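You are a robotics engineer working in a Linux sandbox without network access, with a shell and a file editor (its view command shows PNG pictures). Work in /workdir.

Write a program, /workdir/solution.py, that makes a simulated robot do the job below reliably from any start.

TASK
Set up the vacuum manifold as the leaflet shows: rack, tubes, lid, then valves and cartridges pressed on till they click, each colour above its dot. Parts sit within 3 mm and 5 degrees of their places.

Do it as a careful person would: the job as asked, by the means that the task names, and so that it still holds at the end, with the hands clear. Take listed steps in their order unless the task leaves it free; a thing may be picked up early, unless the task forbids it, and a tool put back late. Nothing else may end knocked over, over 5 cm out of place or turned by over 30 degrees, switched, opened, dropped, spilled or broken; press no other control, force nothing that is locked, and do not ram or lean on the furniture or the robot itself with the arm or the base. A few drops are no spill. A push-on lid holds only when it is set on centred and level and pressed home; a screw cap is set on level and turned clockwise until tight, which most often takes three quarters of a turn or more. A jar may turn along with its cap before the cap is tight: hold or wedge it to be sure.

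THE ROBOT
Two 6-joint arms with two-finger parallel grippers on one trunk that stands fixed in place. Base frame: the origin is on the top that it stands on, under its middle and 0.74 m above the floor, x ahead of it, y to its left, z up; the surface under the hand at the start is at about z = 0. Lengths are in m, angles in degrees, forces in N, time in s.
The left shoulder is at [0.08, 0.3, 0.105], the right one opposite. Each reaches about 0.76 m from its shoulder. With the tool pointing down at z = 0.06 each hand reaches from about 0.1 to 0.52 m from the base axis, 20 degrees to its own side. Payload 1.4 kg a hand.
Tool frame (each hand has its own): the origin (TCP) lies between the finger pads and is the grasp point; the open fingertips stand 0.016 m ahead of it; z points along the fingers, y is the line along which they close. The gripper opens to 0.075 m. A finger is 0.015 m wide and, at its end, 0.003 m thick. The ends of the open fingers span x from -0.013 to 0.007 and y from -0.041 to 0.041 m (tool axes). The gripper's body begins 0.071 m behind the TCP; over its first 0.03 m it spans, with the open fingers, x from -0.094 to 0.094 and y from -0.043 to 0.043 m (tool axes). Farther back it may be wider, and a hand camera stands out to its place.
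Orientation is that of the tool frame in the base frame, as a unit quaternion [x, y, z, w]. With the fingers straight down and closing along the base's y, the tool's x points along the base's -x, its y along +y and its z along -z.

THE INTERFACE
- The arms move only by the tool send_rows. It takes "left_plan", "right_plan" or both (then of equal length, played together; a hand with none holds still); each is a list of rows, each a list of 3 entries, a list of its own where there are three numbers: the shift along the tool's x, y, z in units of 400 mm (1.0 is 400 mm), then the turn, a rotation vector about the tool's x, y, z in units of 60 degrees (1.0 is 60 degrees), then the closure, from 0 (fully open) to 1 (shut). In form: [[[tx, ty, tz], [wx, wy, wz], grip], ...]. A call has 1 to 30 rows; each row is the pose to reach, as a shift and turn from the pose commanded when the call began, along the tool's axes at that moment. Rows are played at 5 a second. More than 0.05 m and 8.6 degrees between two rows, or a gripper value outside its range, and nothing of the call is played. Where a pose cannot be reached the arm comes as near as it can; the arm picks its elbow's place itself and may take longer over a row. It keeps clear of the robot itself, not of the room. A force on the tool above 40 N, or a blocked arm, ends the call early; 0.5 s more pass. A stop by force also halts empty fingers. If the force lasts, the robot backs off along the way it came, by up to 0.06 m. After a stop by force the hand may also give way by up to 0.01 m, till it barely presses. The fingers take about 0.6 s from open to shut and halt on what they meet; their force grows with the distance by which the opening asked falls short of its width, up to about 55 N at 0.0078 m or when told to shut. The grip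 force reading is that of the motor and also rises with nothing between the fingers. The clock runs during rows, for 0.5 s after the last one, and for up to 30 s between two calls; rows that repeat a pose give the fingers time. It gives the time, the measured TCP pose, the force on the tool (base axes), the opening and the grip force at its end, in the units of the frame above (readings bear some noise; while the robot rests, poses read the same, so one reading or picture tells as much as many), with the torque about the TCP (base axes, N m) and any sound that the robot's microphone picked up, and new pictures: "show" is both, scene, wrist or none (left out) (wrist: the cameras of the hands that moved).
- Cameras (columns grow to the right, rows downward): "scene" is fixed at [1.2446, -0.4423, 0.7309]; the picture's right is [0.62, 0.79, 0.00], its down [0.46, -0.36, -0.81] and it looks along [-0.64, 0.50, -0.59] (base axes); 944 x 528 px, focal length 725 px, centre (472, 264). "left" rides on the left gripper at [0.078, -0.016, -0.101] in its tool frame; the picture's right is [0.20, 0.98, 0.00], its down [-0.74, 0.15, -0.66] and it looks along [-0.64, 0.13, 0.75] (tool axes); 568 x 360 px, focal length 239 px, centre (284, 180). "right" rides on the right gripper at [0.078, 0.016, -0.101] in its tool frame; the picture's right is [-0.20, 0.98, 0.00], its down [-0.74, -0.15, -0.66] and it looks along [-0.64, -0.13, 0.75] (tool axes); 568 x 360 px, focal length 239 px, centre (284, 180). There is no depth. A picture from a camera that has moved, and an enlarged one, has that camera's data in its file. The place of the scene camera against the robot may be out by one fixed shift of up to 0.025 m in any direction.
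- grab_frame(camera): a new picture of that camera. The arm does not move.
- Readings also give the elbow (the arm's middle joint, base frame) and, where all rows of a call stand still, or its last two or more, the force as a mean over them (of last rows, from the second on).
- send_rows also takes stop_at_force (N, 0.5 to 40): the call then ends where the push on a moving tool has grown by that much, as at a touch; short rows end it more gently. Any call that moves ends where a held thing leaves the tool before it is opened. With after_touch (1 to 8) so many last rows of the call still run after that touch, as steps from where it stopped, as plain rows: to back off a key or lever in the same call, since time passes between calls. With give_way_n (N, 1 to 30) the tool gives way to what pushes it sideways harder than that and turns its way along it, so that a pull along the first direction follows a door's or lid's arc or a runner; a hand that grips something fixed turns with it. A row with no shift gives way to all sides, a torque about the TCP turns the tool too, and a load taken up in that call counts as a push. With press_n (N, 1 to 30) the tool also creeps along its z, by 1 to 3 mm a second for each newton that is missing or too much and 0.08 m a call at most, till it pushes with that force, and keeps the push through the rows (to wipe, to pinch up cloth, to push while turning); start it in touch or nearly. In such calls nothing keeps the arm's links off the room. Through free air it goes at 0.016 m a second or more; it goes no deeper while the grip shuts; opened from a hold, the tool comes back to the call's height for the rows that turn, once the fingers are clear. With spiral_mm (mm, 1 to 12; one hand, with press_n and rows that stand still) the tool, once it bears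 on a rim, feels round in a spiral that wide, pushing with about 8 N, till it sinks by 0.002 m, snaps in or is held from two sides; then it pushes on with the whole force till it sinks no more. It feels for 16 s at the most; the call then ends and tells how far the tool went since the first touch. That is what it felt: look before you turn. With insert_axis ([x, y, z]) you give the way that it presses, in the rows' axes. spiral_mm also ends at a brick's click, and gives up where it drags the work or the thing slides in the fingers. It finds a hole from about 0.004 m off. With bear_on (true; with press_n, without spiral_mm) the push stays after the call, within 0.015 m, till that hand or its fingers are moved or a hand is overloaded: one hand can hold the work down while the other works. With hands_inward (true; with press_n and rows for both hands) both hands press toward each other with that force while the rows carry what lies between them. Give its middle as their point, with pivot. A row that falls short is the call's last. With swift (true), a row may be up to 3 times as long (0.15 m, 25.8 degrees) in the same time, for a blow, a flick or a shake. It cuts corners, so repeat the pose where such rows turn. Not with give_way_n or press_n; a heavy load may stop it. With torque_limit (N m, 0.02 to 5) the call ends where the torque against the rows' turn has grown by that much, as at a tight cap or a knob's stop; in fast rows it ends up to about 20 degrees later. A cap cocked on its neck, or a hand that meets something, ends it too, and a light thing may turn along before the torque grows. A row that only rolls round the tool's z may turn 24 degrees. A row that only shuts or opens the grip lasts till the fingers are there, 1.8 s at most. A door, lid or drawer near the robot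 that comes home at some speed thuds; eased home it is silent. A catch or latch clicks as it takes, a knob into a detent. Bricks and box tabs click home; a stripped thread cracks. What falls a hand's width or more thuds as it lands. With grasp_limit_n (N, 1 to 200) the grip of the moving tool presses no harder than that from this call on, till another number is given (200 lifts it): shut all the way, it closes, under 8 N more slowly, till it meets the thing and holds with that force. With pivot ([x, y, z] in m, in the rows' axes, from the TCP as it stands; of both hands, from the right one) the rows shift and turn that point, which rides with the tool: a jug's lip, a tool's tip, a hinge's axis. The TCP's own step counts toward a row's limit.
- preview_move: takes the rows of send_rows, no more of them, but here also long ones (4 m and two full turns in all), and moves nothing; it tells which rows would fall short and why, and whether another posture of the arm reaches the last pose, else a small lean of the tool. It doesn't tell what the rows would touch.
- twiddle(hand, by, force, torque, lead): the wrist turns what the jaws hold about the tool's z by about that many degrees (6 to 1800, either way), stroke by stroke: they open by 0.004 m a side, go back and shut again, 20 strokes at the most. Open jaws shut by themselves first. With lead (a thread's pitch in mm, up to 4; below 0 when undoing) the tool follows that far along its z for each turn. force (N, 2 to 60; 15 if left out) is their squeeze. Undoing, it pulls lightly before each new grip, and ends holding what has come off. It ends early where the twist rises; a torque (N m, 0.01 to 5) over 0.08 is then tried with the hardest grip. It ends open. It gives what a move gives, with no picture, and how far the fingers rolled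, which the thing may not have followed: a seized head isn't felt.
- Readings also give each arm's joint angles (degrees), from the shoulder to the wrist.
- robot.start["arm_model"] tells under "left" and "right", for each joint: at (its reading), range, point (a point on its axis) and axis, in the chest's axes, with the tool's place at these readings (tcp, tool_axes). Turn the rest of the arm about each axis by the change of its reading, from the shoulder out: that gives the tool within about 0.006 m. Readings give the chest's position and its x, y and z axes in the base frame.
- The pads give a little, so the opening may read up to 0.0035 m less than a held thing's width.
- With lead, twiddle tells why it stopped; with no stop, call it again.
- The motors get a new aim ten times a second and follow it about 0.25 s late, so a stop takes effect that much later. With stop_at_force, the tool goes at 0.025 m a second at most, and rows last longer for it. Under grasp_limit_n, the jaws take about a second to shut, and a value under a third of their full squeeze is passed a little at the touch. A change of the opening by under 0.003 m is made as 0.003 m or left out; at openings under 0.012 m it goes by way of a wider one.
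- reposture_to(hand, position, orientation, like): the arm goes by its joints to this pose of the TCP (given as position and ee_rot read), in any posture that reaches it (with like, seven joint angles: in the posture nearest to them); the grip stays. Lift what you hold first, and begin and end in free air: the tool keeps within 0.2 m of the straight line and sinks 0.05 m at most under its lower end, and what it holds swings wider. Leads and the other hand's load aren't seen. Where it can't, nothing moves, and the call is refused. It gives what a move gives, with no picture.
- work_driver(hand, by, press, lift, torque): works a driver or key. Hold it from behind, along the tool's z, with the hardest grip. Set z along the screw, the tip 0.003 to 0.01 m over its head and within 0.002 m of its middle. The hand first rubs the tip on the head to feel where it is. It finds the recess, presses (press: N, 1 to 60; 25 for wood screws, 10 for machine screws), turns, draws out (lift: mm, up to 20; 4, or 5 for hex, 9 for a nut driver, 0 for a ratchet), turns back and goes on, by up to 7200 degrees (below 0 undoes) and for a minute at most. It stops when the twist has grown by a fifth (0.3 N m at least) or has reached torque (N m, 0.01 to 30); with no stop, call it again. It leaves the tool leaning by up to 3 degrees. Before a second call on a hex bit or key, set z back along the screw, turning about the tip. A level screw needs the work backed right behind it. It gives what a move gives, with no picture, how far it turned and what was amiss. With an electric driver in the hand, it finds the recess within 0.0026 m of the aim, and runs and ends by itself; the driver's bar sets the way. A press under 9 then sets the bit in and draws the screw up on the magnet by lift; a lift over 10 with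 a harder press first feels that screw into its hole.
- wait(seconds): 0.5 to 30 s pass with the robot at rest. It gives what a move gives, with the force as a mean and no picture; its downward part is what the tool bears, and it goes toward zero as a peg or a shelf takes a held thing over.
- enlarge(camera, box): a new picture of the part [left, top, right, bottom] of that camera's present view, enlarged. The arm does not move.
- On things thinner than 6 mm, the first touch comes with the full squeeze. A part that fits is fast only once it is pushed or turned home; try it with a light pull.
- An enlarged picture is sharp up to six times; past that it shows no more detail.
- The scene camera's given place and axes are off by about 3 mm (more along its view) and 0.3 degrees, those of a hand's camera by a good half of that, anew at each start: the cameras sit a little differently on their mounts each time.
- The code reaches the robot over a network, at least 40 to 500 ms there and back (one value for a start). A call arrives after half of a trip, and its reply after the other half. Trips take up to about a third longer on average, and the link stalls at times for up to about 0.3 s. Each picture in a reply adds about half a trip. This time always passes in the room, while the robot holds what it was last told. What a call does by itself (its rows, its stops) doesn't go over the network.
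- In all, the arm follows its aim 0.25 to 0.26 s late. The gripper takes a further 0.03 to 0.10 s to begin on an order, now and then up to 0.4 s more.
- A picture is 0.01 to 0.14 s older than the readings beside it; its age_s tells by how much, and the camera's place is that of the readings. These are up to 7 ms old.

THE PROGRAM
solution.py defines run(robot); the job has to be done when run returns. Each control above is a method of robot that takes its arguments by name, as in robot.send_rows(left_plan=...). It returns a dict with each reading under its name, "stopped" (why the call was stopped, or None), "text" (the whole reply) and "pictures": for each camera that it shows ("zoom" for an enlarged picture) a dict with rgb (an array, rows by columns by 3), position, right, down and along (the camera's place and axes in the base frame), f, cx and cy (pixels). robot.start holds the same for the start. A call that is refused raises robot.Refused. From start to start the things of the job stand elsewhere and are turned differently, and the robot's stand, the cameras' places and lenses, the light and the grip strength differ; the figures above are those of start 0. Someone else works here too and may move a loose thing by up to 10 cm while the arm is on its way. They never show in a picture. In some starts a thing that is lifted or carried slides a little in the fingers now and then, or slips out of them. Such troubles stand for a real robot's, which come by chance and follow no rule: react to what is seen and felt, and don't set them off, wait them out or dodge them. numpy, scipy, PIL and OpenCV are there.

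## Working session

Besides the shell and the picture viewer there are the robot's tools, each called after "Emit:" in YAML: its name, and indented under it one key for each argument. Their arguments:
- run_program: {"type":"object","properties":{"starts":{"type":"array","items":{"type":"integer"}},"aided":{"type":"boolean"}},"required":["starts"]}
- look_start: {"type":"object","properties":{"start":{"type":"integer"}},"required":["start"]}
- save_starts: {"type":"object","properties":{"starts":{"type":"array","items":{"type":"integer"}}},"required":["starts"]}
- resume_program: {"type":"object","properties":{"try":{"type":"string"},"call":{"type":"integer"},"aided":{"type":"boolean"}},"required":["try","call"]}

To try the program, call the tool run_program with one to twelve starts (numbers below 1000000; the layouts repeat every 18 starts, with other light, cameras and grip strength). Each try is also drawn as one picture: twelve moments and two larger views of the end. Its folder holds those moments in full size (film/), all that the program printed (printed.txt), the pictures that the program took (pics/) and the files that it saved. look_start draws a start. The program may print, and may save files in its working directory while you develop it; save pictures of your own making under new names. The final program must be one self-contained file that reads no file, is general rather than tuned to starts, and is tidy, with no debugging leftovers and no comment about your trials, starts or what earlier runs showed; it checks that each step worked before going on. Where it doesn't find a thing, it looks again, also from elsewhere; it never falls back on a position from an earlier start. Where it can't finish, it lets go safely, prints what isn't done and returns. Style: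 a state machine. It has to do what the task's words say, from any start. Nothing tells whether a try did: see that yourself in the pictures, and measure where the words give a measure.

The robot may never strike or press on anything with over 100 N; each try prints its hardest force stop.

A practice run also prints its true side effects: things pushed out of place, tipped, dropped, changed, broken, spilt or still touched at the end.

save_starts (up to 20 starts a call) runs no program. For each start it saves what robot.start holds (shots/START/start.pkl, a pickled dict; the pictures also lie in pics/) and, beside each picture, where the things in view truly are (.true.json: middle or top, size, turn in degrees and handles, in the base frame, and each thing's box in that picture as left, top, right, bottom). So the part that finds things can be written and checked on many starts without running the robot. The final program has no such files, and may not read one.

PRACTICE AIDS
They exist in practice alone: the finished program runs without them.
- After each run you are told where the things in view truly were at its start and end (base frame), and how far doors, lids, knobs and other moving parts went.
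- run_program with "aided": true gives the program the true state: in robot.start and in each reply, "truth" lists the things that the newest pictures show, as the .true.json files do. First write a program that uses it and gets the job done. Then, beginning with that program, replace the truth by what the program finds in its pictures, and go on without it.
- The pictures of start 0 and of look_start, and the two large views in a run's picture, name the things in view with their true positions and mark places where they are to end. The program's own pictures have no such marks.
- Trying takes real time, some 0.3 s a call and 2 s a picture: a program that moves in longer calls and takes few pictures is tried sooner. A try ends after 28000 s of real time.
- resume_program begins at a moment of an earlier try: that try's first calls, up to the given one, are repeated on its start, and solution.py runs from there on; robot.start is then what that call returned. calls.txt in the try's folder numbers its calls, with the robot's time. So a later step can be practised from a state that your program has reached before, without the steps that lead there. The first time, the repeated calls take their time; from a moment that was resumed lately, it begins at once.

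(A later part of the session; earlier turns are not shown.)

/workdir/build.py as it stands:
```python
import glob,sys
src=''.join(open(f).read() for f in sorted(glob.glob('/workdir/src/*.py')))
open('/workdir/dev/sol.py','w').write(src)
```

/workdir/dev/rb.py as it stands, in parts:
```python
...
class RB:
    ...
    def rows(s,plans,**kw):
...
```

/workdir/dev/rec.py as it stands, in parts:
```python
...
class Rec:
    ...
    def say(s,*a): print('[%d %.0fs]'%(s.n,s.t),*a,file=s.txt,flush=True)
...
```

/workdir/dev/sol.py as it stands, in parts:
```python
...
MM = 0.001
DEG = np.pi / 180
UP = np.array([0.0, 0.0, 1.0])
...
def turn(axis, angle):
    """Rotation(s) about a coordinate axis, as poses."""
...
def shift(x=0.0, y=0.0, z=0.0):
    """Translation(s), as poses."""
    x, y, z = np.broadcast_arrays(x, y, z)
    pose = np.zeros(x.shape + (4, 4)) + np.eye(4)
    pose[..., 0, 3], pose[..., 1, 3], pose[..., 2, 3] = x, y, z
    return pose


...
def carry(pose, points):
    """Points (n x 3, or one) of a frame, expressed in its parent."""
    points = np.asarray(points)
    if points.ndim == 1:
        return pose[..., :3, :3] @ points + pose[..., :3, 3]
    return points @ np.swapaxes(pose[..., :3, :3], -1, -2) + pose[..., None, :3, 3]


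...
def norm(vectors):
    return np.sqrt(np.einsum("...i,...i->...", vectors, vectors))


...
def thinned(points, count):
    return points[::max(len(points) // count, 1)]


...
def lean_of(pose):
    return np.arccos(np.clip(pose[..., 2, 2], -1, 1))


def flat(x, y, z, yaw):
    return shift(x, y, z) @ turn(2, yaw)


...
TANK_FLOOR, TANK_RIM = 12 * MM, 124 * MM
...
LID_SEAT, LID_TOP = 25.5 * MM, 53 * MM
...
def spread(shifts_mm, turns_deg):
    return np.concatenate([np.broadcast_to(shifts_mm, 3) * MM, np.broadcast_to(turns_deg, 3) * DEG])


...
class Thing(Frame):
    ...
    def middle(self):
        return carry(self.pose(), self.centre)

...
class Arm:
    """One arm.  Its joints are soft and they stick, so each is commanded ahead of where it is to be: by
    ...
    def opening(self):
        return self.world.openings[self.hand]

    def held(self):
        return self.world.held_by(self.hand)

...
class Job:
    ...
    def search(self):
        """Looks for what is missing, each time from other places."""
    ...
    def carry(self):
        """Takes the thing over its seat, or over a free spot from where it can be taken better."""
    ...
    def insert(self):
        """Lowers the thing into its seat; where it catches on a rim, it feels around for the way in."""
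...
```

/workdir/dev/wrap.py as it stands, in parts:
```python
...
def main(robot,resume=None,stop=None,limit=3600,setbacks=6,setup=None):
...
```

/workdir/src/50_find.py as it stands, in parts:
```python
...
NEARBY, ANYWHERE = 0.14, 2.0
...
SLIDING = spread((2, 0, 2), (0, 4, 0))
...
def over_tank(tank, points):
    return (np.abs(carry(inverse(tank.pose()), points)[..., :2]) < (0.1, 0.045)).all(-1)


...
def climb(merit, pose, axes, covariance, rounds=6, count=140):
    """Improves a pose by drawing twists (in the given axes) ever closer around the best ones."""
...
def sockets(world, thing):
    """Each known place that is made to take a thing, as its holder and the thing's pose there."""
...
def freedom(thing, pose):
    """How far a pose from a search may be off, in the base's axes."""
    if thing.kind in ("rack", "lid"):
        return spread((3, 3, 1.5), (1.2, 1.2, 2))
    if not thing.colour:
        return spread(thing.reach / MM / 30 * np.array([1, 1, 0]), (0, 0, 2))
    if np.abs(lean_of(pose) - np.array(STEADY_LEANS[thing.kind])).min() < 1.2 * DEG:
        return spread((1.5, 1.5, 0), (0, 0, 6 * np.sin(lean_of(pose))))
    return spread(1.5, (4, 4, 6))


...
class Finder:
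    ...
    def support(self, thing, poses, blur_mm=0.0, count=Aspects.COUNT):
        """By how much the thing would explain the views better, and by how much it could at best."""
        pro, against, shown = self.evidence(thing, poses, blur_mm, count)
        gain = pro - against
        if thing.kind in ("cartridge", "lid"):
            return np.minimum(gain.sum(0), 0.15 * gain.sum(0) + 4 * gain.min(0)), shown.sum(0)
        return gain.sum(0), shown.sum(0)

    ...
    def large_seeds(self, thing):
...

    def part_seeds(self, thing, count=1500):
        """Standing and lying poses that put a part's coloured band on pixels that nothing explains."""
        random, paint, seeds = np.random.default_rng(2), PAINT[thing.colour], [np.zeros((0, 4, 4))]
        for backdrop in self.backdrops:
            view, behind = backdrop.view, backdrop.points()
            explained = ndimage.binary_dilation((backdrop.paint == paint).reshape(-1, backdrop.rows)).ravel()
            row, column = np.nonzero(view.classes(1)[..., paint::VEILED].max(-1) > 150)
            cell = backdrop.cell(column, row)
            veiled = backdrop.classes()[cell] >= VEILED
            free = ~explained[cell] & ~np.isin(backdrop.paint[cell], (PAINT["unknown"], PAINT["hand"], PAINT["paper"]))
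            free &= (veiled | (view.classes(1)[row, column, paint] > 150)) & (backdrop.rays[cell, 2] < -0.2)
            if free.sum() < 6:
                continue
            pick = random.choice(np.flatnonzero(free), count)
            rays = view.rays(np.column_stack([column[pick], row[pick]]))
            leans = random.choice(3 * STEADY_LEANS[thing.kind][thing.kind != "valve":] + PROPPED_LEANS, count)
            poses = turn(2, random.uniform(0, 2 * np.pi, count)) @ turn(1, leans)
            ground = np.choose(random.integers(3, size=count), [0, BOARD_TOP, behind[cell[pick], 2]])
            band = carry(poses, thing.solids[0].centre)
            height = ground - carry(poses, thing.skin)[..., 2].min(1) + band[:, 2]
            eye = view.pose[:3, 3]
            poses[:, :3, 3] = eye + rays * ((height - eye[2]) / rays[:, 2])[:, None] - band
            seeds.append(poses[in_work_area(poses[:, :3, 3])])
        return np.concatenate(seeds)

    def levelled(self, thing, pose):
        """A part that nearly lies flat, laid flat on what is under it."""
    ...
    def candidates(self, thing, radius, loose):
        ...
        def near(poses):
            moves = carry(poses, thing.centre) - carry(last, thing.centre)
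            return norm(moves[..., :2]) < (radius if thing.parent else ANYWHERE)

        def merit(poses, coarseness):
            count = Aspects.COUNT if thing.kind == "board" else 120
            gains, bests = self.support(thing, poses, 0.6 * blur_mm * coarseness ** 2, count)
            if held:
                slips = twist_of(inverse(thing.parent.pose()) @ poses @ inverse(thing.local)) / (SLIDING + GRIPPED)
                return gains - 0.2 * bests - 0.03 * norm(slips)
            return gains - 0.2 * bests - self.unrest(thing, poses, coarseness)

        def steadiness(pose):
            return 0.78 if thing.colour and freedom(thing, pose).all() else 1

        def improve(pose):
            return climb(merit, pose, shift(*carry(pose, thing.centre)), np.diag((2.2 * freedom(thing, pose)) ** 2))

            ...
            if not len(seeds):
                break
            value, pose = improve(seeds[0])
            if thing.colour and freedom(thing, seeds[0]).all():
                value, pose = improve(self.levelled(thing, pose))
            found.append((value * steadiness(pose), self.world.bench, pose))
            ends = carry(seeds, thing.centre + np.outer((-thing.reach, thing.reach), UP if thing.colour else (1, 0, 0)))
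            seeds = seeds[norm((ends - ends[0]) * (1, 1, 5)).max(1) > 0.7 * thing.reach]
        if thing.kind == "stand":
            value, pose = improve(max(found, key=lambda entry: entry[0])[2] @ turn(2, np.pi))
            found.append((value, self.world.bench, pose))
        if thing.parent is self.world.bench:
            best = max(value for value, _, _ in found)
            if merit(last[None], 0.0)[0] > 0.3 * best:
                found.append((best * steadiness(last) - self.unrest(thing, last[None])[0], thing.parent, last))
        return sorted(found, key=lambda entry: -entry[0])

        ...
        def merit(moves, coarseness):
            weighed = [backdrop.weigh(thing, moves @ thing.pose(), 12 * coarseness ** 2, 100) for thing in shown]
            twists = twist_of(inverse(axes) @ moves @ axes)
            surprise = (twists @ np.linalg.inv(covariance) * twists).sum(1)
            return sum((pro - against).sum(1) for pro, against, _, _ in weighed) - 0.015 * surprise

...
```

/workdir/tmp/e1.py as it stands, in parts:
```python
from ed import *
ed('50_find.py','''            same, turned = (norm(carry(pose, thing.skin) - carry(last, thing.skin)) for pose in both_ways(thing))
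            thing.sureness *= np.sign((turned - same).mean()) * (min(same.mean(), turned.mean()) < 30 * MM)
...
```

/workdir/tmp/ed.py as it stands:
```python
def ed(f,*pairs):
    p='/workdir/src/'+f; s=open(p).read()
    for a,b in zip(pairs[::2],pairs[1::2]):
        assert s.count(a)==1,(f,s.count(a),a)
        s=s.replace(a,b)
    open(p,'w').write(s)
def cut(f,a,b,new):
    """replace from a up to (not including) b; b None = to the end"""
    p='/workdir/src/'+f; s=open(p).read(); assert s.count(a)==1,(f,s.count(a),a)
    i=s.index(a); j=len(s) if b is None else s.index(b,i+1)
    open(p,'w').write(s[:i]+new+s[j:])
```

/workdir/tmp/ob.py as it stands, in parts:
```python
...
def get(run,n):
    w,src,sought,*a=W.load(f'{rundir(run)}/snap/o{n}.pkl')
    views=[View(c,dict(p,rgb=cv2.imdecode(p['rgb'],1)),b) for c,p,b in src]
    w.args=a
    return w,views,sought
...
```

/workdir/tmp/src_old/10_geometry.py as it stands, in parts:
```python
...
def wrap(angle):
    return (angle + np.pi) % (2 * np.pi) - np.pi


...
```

Emit:
run_program:
  starts: [1000,1001,1002,1003]

```text
start 1000: the program ran to its end; ended at 1245 s after 550 calls; force stops 0; side effects: none; picture: runs/019_start1000/film.png
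truly, at the start (base frame, m): manifold tank middle [0.57, 0.0, 0.062], turned 0.0 degrees; collection rack middle [0.579, 0.174, 0.057], turned 124.0 degrees; manifold lid middle [0.209, 0.289, 0.027], turned 74.0 degrees; red collection tube middle [0.316, 0.082, 0.058], turned 0.0 degrees; yellow collection tube middle [0.212, 0.082, 0.058], turned 0.0 degrees; green collection tube middle [0.368, 0.082, 0.058], turned 0.0 degrees; blue collection tube middle [0.264, 0.082, 0.058], turned 0.0 degrees; red flow valve middle [0.244, -0.068, 0.023], turned 68.0 degrees; red extraction cartridge middle [0.173, -0.13, 0.009], turned -45.0 degrees; yellow flow valve middle [0.408, -0.045, 0.009], turned 99.0 degrees; yellow extraction cartridge middle [0.264, 0.02, 0.045], turned 0.0 degrees; green flow valve middle [0.22, -0.1, 0.015], turned -169.0 degrees; green extraction cartridge middle [0.316, 0.02, 0.045], turned 0.0 degrees; blue flow valve middle [0.469, -0.099, 0.015], turned 45.0 degrees; blue extraction cartridge middle [0.431, 0.071, 0.009], turned 177.0 degrees; lid board middle [0.54, 0.243, 0.004], turned -1.0 degrees
truly, at the end (base frame, m): manifold tank middle [0.57, 0.0, 0.062], turned 0.0 degrees; collection rack middle [0.546, -0.001, 0.061], turned 180.0 degrees; manifold lid middle [0.548, 0.0, 0.125], turned 0.0 degrees; red collection tube middle [0.48, 0.0, 0.067], turned 27.0 degrees; yellow collection tube middle [0.525, -0.001, 0.067], turned -69.0 degrees; green collection tube middle [0.569, -0.001, 0.067], turned -59.0 degrees; blue collection tube middle [0.612, -0.001, 0.067], turned -22.0 degrees; red flow valve middle [0.482, 0.0, 0.157], turned 78.0 degrees; red extraction cartridge middle [0.482, 0.0, 0.201], turned 51.0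 degrees; yellow flow valve middle [0.526, 0.0, 0.157], turned -134.0 degrees; yellow extraction cartridge middle [0.526, 0.0, 0.201], turned -19.0 degrees; green flow valve middle [0.57, 0.0, 0.158], turned -159.0 degrees; green extraction cartridge middle [0.57, 0.0, 0.201], turned -87.0 degrees; blue flow valve middle [0.614, 0.0, 0.158], turned 45.0 degrees; blue extraction cartridge middle [0.614, 0.0, 0.201], turned -87.0 degrees; spectrophotometer wavelength dial middle [0.226, 0.745, 0.215], turned to -0.0 degrees (shut 0.0, open 150.0)
truly, parts that move: spectrophotometer wavelength dial turns from 0 (shut) to 150 (open) degrees: -0 at the start, -0 to -0 on the way, -0 at the end
Setback: a pose is out of the right arm's reach
The manifold is set up.

start 1001: the program ran to its end; ended at 1324 s after 622 calls; force stops 0; side effects: none; picture: runs/019_start1001/film.png
truly, at the start (base frame, m): manifold tank middle [0.605, -0.032, 0.062], turned -100.0 degrees; collection rack middle [0.55, 0.172, 0.057], turned 0.0 degrees; manifold lid middle [0.474, 0.358, 0.031], turned 175.0 degrees; red collection tube middle [0.316, 0.082, 0.058], turned 0.0 degrees; yellow collection tube middle [0.212, 0.082, 0.058], turned 0.0 degrees; green collection tube middle [0.368, 0.082, 0.058], turned 0.0 degrees; blue collection tube middle [0.264, 0.082, 0.058], turned 0.0 degrees; red flow valve middle [0.243, -0.01, 0.016], turned 180.0 degrees; red extraction cartridge middle [0.47, 0.07, 0.009], turned -168.0 degrees; yellow flow valve middle [0.435, -0.092, 0.015], turned 172.0 degrees; yellow extraction cartridge middle [0.264, 0.02, 0.045], turned 0.0 degrees; green flow valve middle [0.286, -0.097, 0.015], turned -82.0 degrees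; green extraction cartridge middle [0.316, 0.02, 0.045], turned 0.0 degrees; blue flow valve middle [0.483, -0.119, 0.015], turned -35.0 degrees; blue extraction cartridge middle [0.203, 0.184, 0.009], turned 35.0 degrees; lid board middle [0.55, 0.24, 0.004], turned 0.0 degrees
truly, at the end (base frame, m): manifold tank middle [0.605, -0.032, 0.062], turned -100.0 degrees; collection rack middle [0.61, -0.011, 0.061], turned -100.0 degrees; manifold lid middle [0.609, -0.011, 0.125], turned -100.0 degrees; red collection tube middle [0.621, 0.055, 0.067], turned 62.0 degrees; yellow collection tube middle [0.614, 0.011, 0.067], turned -61.0 degrees; green collection tube middle [0.606, -0.032, 0.067], turned -50.0 degrees; blue collection tube middle [0.599, -0.075, 0.067], turned -80.0 degrees; red flow valve middle [0.62, 0.055, 0.158], turned 12.0 degrees; red extraction cartridge middle [0.62, 0.055, 0.201], turned 163.0 degrees; yellow flow valve middle [0.613, 0.011, 0.158], turned 174.0 degrees; yellow extraction cartridge middle [0.613, 0.011, 0.201], turned 70.0 degrees; green flow valve middle [0.605, -0.032, 0.157], turned -63.0 degrees; green extraction cartridge middle [0.605, -0.032, 0.201], turned 42.0 degrees; blue flow valve middle [0.598, -0.076, 0.157], turned -36.0 degrees; blue extraction cartridge middle [0.598, -0.076, 0.201], turned 61.0 degrees; spectrophotometer wavelength dial middle [0.226, 0.745, 0.215], turned to -0.0 degrees (shut 0.0, open 150.0)
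truly, parts that move: spectrophotometer wavelength dial turns from 0 (shut) to 150 (open) degrees: -0 at the start, -0 to -0 on the way, -0 at the end
The manifold is set up.

start 1002: the program ran to its end; ended at 1496 s after 645 calls; force stops 0; side effects: none; picture: runs/019_start1002/film.png
truly, at the start (base frame, m): manifold tank middle [0.59, -0.049, 0.062], turned 175.0 degrees; collection rack middle [0.55, 0.172, 0.057], turned 0.0 degrees; manifold lid middle [0.55, 0.295, 0.035], turned 0.0 degrees; red collection tube middle [0.316, 0.082, 0.058], turned 0.0 degrees; yellow collection tube middle [0.212, 0.082, 0.058], turned 0.0 degrees; green collection tube middle [0.368, 0.082, 0.058], turned 0.0 degrees; blue collection tube middle [0.264, 0.082, 0.058], turned 0.0 degrees; red flow valve middle [0.216, -0.105, 0.015], turned -24.0 degrees; red extraction cartridge middle [0.609, 0.074, 0.009], turned 20.0 degrees; yellow flow valve middle [0.369, -0.007, 0.023], turned -45.0 degrees; yellow extraction cartridge middle [0.264, 0.02, 0.045], turned 0.0 degrees; green flow valve middle [0.265, -0.116, 0.008], turned 1.0 degrees; green extraction cartridge middle [0.28, 0.044, 0.017], turned 91.0 degrees; blue extraction cartridge middle [0.389, 0.152, 0.009], turned -111.0 degrees; lid board middle [0.55, 0.24, 0.004], turned 0.0 degrees; cartridge board middle [0.29, 0.02, 0.023], turned 0.0 degrees
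truly, at the end (base frame, m): manifold tank middle [0.59, -0.049, 0.062], turned 175.0 degrees; collection rack middle [0.613, -0.052, 0.061], turned -5.0 degrees; manifold lid middle [0.612, -0.051, 0.125], turned 175.0 degrees; red collection tube middle [0.679, -0.058, 0.067], turned -20.0 degrees; yellow collection tube middle [0.635, -0.053, 0.067], turned -30.0 degrees; green collection tube middle [0.591, -0.05, 0.067], turned -50.0 degrees; blue collection tube middle [0.548, -0.045, 0.067], turned -40.0 degrees; red flow valve middle [0.678, -0.057, 0.158], turned 7.0 degrees; red extraction cartridge middle [0.678, -0.057, 0.201], turned 145.0 degrees; yellow flow valve middle [0.634, -0.053, 0.158], turned -115.0 degrees; yellow extraction cartridge middle [0.635, -0.053, 0.201], turned -19.0 degrees; green flow valve middle [0.591, -0.049, 0.157], turned 158.0 degrees; green extraction cartridge middle [0.59, -0.049, 0.201], turned 5.0 degrees; blue flow valve middle [0.547, -0.045, 0.157], turned -142.0 degrees; blue extraction cartridge middle [0.547, -0.045, 0.201], turned -177.0 degrees; spectrophotometer wavelength dial middle [0.226, 0.745, 0.215], turned to -0.0 degrees (shut 0.0, open 150.0)
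truly, parts that move: spectrophotometer wavelength dial turns from 0 (shut) to 150 (open) degrees: -0 at the start, -0 to -0 on the way, -0 at the end
The manifold is set up.

start 1003: the program ran to its end; ended at 1295 s after 586 calls; force stops 0; side effects: none; picture: runs/019_start1003/film.png
truly, at the start (base frame, m): manifold tank middle [0.584, 0.002, 0.062], turned 2.0 degrees; collection rack middle [0.543, 0.153, 0.057], turned -162.0 degrees; manifold lid middle [0.385, 0.338, 0.031], turned 175.0 degrees; red collection tube middle [0.316, 0.082, 0.058], turned 0.0 degrees; yellow collection tube middle [0.212, 0.082, 0.058], turned 0.0 degrees; green collection tube middle [0.368, 0.082, 0.058], turned 0.0 degrees; blue collection tube middle [0.264, 0.082, 0.058], turned 0.0 degrees; red flow valve middle [0.261, -0.073, 0.023], turned -3.0 degrees; red extraction cartridge middle [0.116, 0.055, 0.009], turned 166.0 degrees; yellow flow valve middle [0.433, -0.029, 0.008], turned 106.0 degrees; yellow extraction cartridge middle [0.264, 0.02, 0.045], turned 0.0 degrees; green flow valve middle [0.219, -0.013, 0.023], turned 43.0 degrees; green extraction cartridge middle [0.316, 0.02, 0.045], turned 0.0 degrees; blue flow valve middle [0.359, 0.224, 0.015], turned -48.0 degrees; blue extraction cartridge middle [0.158, -0.122, 0.009], turned 151.0 degrees; lid board middle [0.536, 0.259, 0.004], turned 3.0 degrees
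truly, at the end (base frame, m): manifold tank middle [0.584, 0.002, 0.062], turned 2.0 degrees; collection rack middle [0.56, 0.002, 0.061], turned -179.0 degrees; manifold lid middle [0.562, 0.001, 0.125], turned 1.0 degrees; red collection tube middle [0.495, 0.001, 0.067], turned -50.0 degrees; yellow collection tube middle [0.539, 0.001, 0.067], turned -59.0 degrees; green collection tube middle [0.582, 0.002, 0.067], turned 32.0 degrees; blue collection tube middle [0.626, 0.004, 0.067], turned -21.0 degrees; red flow valve middle [0.496, -0.001, 0.157], turned 7.0 degrees; red extraction cartridge middle [0.496, -0.001, 0.201], turned 122.0 degrees; yellow flow valve middle [0.54, 0.001, 0.157], turned 31.0 degrees; yellow extraction cartridge middle [0.54, 0.0, 0.201], turned 70.0 degrees; green flow valve middle [0.584, 0.002, 0.158], turned -17.0 degrees; green extraction cartridge middle [0.584, 0.002, 0.201], turned -86.0 degrees; blue flow valve middle [0.628, 0.003, 0.158], turned -59.0 degrees; blue extraction cartridge middle [0.628, 0.003, 0.201], turned 146.0 degrees; spectrophotometer wavelength dial middle [0.226, 0.745, 0.215], turned to -0.0 degrees (shut 0.0, open 150.0)
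truly, parts that move: spectrophotometer wavelength dial turns from 0 (shut) to 150 (open) degrees: -0 at the start, -0 to -0 on the way, -0 at the end
The manifold is set up.
```

View /workdir/runs/019_start1003/film.png

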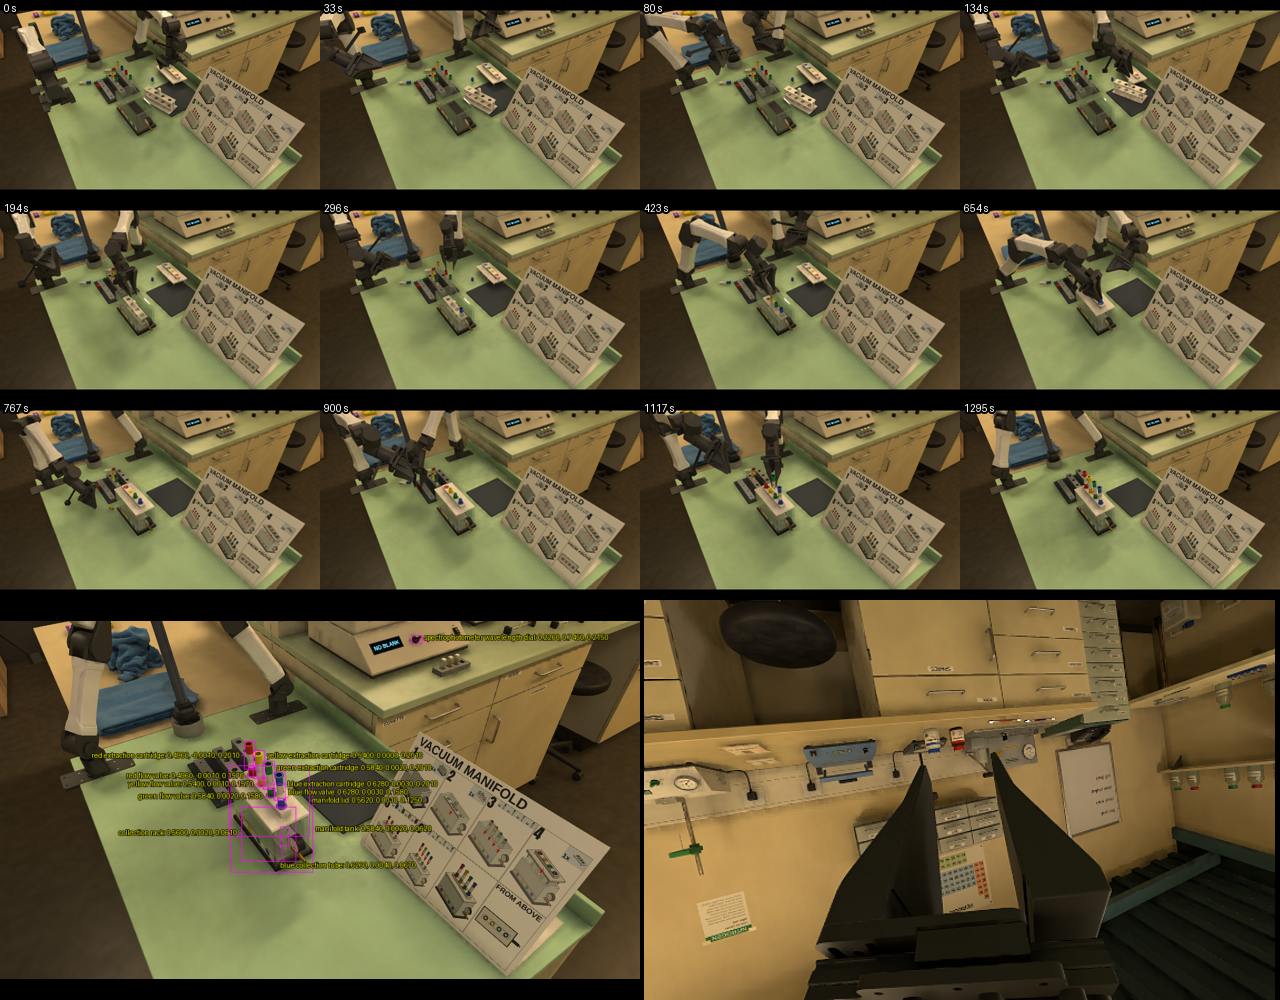

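```bash
cd /workdir; cp solution.py tmp/solution_019.py; ls runs/019_start1003; cat runs/019_start1003/printed.txt | cut -c1-300; cat tmp/fin.py
```

```text
calls.txt
film
film.png
pics
printed.txt
solution.py
The manifold is set up.
import sys; from lg import *
def last_truth(run):
    T={}
    for e in log(run):
        for t in e['r'].get('truth') or []: T[t['name']]=t
    return T
PX=dict(red=-66,yellow=-22,green=22,blue=66)
def offsets(T):
    k=T['manifold tank']; a=np.radians(k['yaw']); R=np.array([[np.cos(a),np.sin(a),0],[-np.sin(a),np.cos(a),0],[0,0,1]]); out={}
    for n,t in T.items():
        w=n.split(); p=R@(np.array(t['centre'])-np.array(k['centre'])*(1,1,0))*1000+(23,0,0)
        z={'rack':61,'tube':66.5,'lid':125,'valve':157.5,'cartridge':201}.get(w[-1])
        if z: out[n]=(p-(PX.get(w[0],0),0,z),t['tilt'],(t['yaw']-k['yaw']+90)%180-90)
    return out
if __name__=='__main__':
  for run in sys.argv[1:]:
    T=last_truth(run); O=offsets(T)
    print(run,T['manifold tank']['yaw'],' '.join('%s%s(%.1f,%.1f,%.1f t%s%s)'%(n[0],n.split()[-1][0].upper(),*p,t,' y%.1f'%y if n[-3:] in('ack','lid') else '') for n,(p,t,y) in O.items() if n.split()[-1] in('rack','tube','lid') or np.linalg.norm(p)>2 and np.linalg.norm(p)<20))
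```

```bash
cd /workdir/tmp; python3 - <<'E'
from ed import *
ed('50_find.py',
'''        return spread((3, 3, 1.5), (1.2, 1.2, 2))
''','''        return spread((3, 3, 1.5), (1.2, 1.2, 2)) if lean_of(pose) < 9 * DEG else spread(3.5, 3.5)
''',
'''    def part_seeds(self''','''    def fallen_seeds(self, thing, count=40000):
        """Poses around a thing's last one, at any lean, on the bench or on the tank's rim."""
        random, tank = np.random.default_rng(3), self.world.tank
        heading, spin = random.uniform(0, 2 * np.pi, (2, count))
        x, y = random.normal(thing.middle()[:2], 50 * MM, (count, 2)).T
        poses = flat(x, y, 0.0, heading) @ turn(1, np.pi * random.random(count)) @ turn(2, spin)
        on_rim = over_tank(tank, poses[:, :3, 3]) & (random.random(count) < 0.5)
        poses = poses @ shift(*-thing.centre)
        ground = on_rim * (TANK_RIM - random.uniform(0, 1.5 * LID_SEAT, count))
        return shift(z=ground - carry(poses, thinned(thing.corners, 24))[..., 2].min(1)) @ poses

    def part_seeds(self''')
cut('50_find.py','''        if held:
            value, pose = climb(''','''        if thing.kind == "stand":''','''        def best_from(seeds, first=()):
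            seeds = seeds[near(seeds)]
            if len(seeds):
                seeds = seeds[np.argsort(-self.support(thing, seeds, blur_mm, 45)[0])[:500]]
                seeds = seeds[np.argsort(-merit(seeds, 1.0))]
            seeds = np.array([*first, *seeds])
            tips = thing.centre + np.outer((-thing.reach, thing.reach), UP if thing.colour else (1, 0, 0))
            for _ in range(5):
                if not len(seeds):
                    break
                value, pose = improve(seeds[0])
                if thing.colour and freedom(thing, seeds[0]).all():
                    value, pose = improve(self.levelled(thing, pose))
                yield value * steadiness(pose), self.world.bench, pose
                ends = carry(seeds, tips)
                seeds = seeds[norm((ends - ends[0]) * (1, 1, 5)).max(1) > 0.7 * thing.reach]

        if held:
            value, pose = climb(merit, last, thing.parent.pose(), np.diag((3 * SLIDING) ** 2), 8, 300)
            return [(value, thing.parent, pose)]
        found = []
        for holder, pose in (socket for socket in sockets(self.world, thing) if near(socket[1])):
            (gain,), (shown,) = self.support(thing, pose[None])
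            found.append((1.3 * gain - 0.2 * shown, holder, pose))
        if not loose:
            return sorted(found, key=lambda entry: -entry[0])
        lay_loose = thing.parent is self.world.bench or thing.parent and not thing.colour
        found += best_from(self.part_seeds(thing) if thing.colour else self.large_seeds(thing),
                           [last] if lay_loose else [])
        if thing.kind in ("rack", "lid") and thing.parent and radius == ANYWHERE:
            found += best_from(self.fallen_seeds(thing))
''')
E
cd ..; python3 build.py; sed -n '/def candidates/,/def try_out/p' src/50_find.py; cat dev/rec.py; cd tmp; python3 - <<'E'
from ob import *
w=get('18_44',60)[0]
print(len(w.rack.corners),len(w.lid.corners))
E
python3 ob.py -v -q 18_44:60,76; ls ../runs/018_start39/snap | grep -E "^o2[3-5]"
```

```text
    def candidates(self, thing, radius, loose):
        """The best places of a thing within a radius of its last one, as (merit, parent, pose), the best first."""
        blur_mm, last, held = 3 if thing.colour else 10, thing.pose(), self.world.in_hand(thing)

        def near(poses):
            moves = carry(poses, thing.centre) - carry(last, thing.centre)
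            return norm(moves[..., :2]) < (radius if thing.parent else ANYWHERE)

        def merit(poses, coarseness):
            count = Aspects.COUNT if thing.kind == "board" else 120
            gains, bests = self.support(thing, poses, 0.6 * blur_mm * coarseness ** 2, count)
            if held:
                slips = twist_of(inverse(thing.parent.pose()) @ poses @ inverse(thing.local)) / (SLIDING + GRIPPED)
                return gains - 0.2 * bests - 0.03 * norm(slips)
            return gains - 0.2 * bests - self.unrest(thing, poses, coarseness)

        def steadiness(pose):
            return 0.78 if thing.colour and freedom(thing, pose).all() else 1

        def improve(pose):
            return climb(merit, pose, shift(*carry(pose, thing.centre)), np.diag((2.2 * freedom(thing, pose)) ** 2))

        def best_from(seeds, first=()):
            seeds = seeds[near(seeds)]
            if len(seeds):
                seeds = seeds[np.argsort(-self.support(thing, seeds, blur_mm, 45)[0])[:500]]
                seeds = seeds[np.argsort(-merit(seeds, 1.0))]
            seeds = np.array([*first, *seeds])
            tips = thing.centre + np.outer((-thing.reach, thing.reach), UP if thing.colour else (1, 0, 0))
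            for _ in range(5):
                if not len(seeds):
                    break
                value, pose = improve(seeds[0])
                if thing.colour and freedom(thing, seeds[0]).all():
                    value, pose = improve(self.levelled(thing, pose))
                yield value * steadiness(pose), self.world.bench, pose
                ends = carry(seeds, tips)
                seeds = seeds[norm((ends - ends[0]) * (1, 1, 5)).max(1) > 0.7 * thing.reach]

        if held:
            value, pose = climb(merit, last, thing.parent.pose(), np.diag((3 * SLIDING) ** 2), 8, 300)
            return [(value, thing.parent, pose)]
        found = []
        for holder, pose in (socket for socket in sockets(self.world, thing) if near(socket[1])):
            (gain,), (shown,) = self.support(thing, pose[None])
            found.append((1.3 * gain - 0.2 * shown, holder, pose))
        if not loose:
            return sorted(found, key=lambda entry: -entry[0])
        lay_loose = thing.parent is self.world.bench or thing.parent and not thing.colour
        found += best_from(self.part_seeds(thing) if thing.colour else self.large_seeds(thing),
                           [last] if lay_loose else [])
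        if thing.kind in ("rack", "lid") and thing.parent and radius == ANYWHERE:
            found += best_from(self.fallen_seeds(thing))
        if thing.kind == "stand":
            value, pose = improve(max(found, key=lambda entry: entry[0])[2] @ turn(2, np.pi))
            found.append((value, self.world.bench, pose))
        if thing.parent is self.world.bench:
            best = max(value for value, _, _ in found)
            if merit(last[None], 0.0)[0] > 0.3 * best:
                found.append((best * steadiness(last) - self.unrest(thing, last[None])[0], thing.parent, last))
        return sorted(found, key=lambda entry: -entry[0])

    def try_out(self, thing, parent, pose):
import os; os.environ['OPENBLAS_NUM_THREADS']='1'
import pickle,time
class Rec:
    """robot wrapper that logs the calls"""
    def __init__(s,robot):
        s.r=robot; s.start=robot.start; s.Refused=robot.Refused; s.n=0; s.f=open('log.stream','wb'); s.txt=open('trace.txt','w'); s.t=0; s.rec('start',{},robot.start); s.t0=time.time()
    def say(s,*a): print('[%d %.0fs]'%(s.n,s.t),*a,file=s.txt,flush=True)
    def rec(s,name,kw,r):
        d={k:v for k,v in r.items() if k!='pictures'}
        d['pictures']={c:{k:v for k,v in p.items() if k!='rgb'} for c,p in r.get('pictures',{}).items()}
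        if 'left_position' in r: s.last=r; s.t=r['time_s']
        pickle.dump(dict(n=s.n,name=name,kw=kw,r=d,t=time.time()),s.f); s.f.flush()
    def __getattr__(s,name):
        if name.startswith('__'): raise AttributeError(name)
        def call(**kw):
            s.n+=1
            try: r=getattr(s.r,name)(**kw)
            except s.Refused as e: s.say('REFUSED',name,e); raise
            s.rec(name,kw,r)
            extra=[l for l in r['text'].split('\n') if l and not l.startswith(('time_s','left_','right_','chest','left joints','right joints','truth','stops so far','stopped in','hardest press'))]
            if (extra and name not in('enlarge','grab_frame')) or r.get('stopped'): s.say(name,'TEXT',extra,r.get('stopped'))
            return r
        return call
12 16
 cand rack 1.82 [548. 172.  60.] 3; 1.81 [548. 172.  60.] 3; 1.81 [549. 171.  61.] 3; 1.78 [548. 171.  60.] 3;
found ['rack'] sure {'tank': 292, 'lid': 211, 'green valve': 57}
18_44 60 6.1s ['rack@bench [547.3 172.2  58.2] l0.2 y0.0']
 cand rack 1.33 [549. 176.  52.] 2; 1.33 [554. 170.  52.] 2; 1.31 [545. 179.  49.] 4; 1.31 [550. 175.  56.] 6;
 cand board 0.23 [544. 307.   4.] 0; 0.23 [543. 243.   4.] 0; 0.22 [544. 308.   4.] 0; 0.21 [564. 307.   4.] 0;
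found ['rack', 'board'] sure {'tank': 292, 'lid': 211, 'green valve': 74}
18_44 76 7.8s ['rack@bench [550.7 172.8  56. ] l0.4 y-0.0']
o23.pkl
o231.pkl
o245.pkl
o249.pkl
o259.pkl
```

```bash
cd /workdir/tmp; python3 - <<'E'
from ed import *
ed('50_find.py','thinned(thing.corners, 24)','thing.corners')
E
cd ..; python3 build.py; cat > dev/drops.py <<'E'
"""staged drops, for practising the recovery"""
import os,re,numpy as np, sol
def setup(job):
    r=job.robot; m=re.search(r'start(\d+)',os.getcwd()); n=int(m[1]) if m else os.getpid(); rnd=np.random.default_rng(n)
    plan=[dict(rack=[1,1],lid=[1],cartridge=[0,1]),dict(tube=[0,1,0,1],lid=[1],valve=[0,0,1]),dict(rack=[1],valve=[1,0,0,1],cartridge=[1,0,0,1])][n%3]
    r.say('drop plan',n,plan); armed=[]
    ot=sol.Arm.travel_to
    def travel_to(s,goal):
        h=s.held()
        if h and s is job.arm and plan.get(h.kind) and plan[h.kind].pop(0): armed.append(s)
        try: return ot(s,goal)
        finally: armed.clear()
    sol.Arm.travel_to=travel_to
    send=r.send_rows
    def send_rows(**kw):
        if not armed: return send(**kw)
        s=armed.pop(); key=s.hand+'_plan'; rows=kw[key]; k=int(rnd.uniform(.3,.92)*(len(rows)-3))
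        g=1-(s.opening()+.012)/.075
        send(**{key:[[a,b,c if i<k else g] for i,(a,b,c) in enumerate(rows[:k+3])]})
        out=send(**{key:[[[0,0,0],[0,0,0],g]]*2+[[[0,0,0],[0,0,0],1]]*2}); r.say('STAGED DROP',s.held().name,'row',k,'of',len(rows))
        out['stopped']='stopped (staged): the held thing left the tool'; return out
    r.send_rows=send_rows
E
cat > solution.py <<'E'
import sys; sys.path.insert(0,'/workdir/dev')
import wrap, drops
def run(robot): wrap.main(robot,limit=5000,setbacks=12,setup=drops.setup)
E
rm -rf runs/00[3-9]*/pics runs/01[0-6]*/pics; free -m
```

```text
               total        used        free      shared  buff/cache   available
Mem:            3984         371        3001          13         866        3612
Swap:              0           0           0
```

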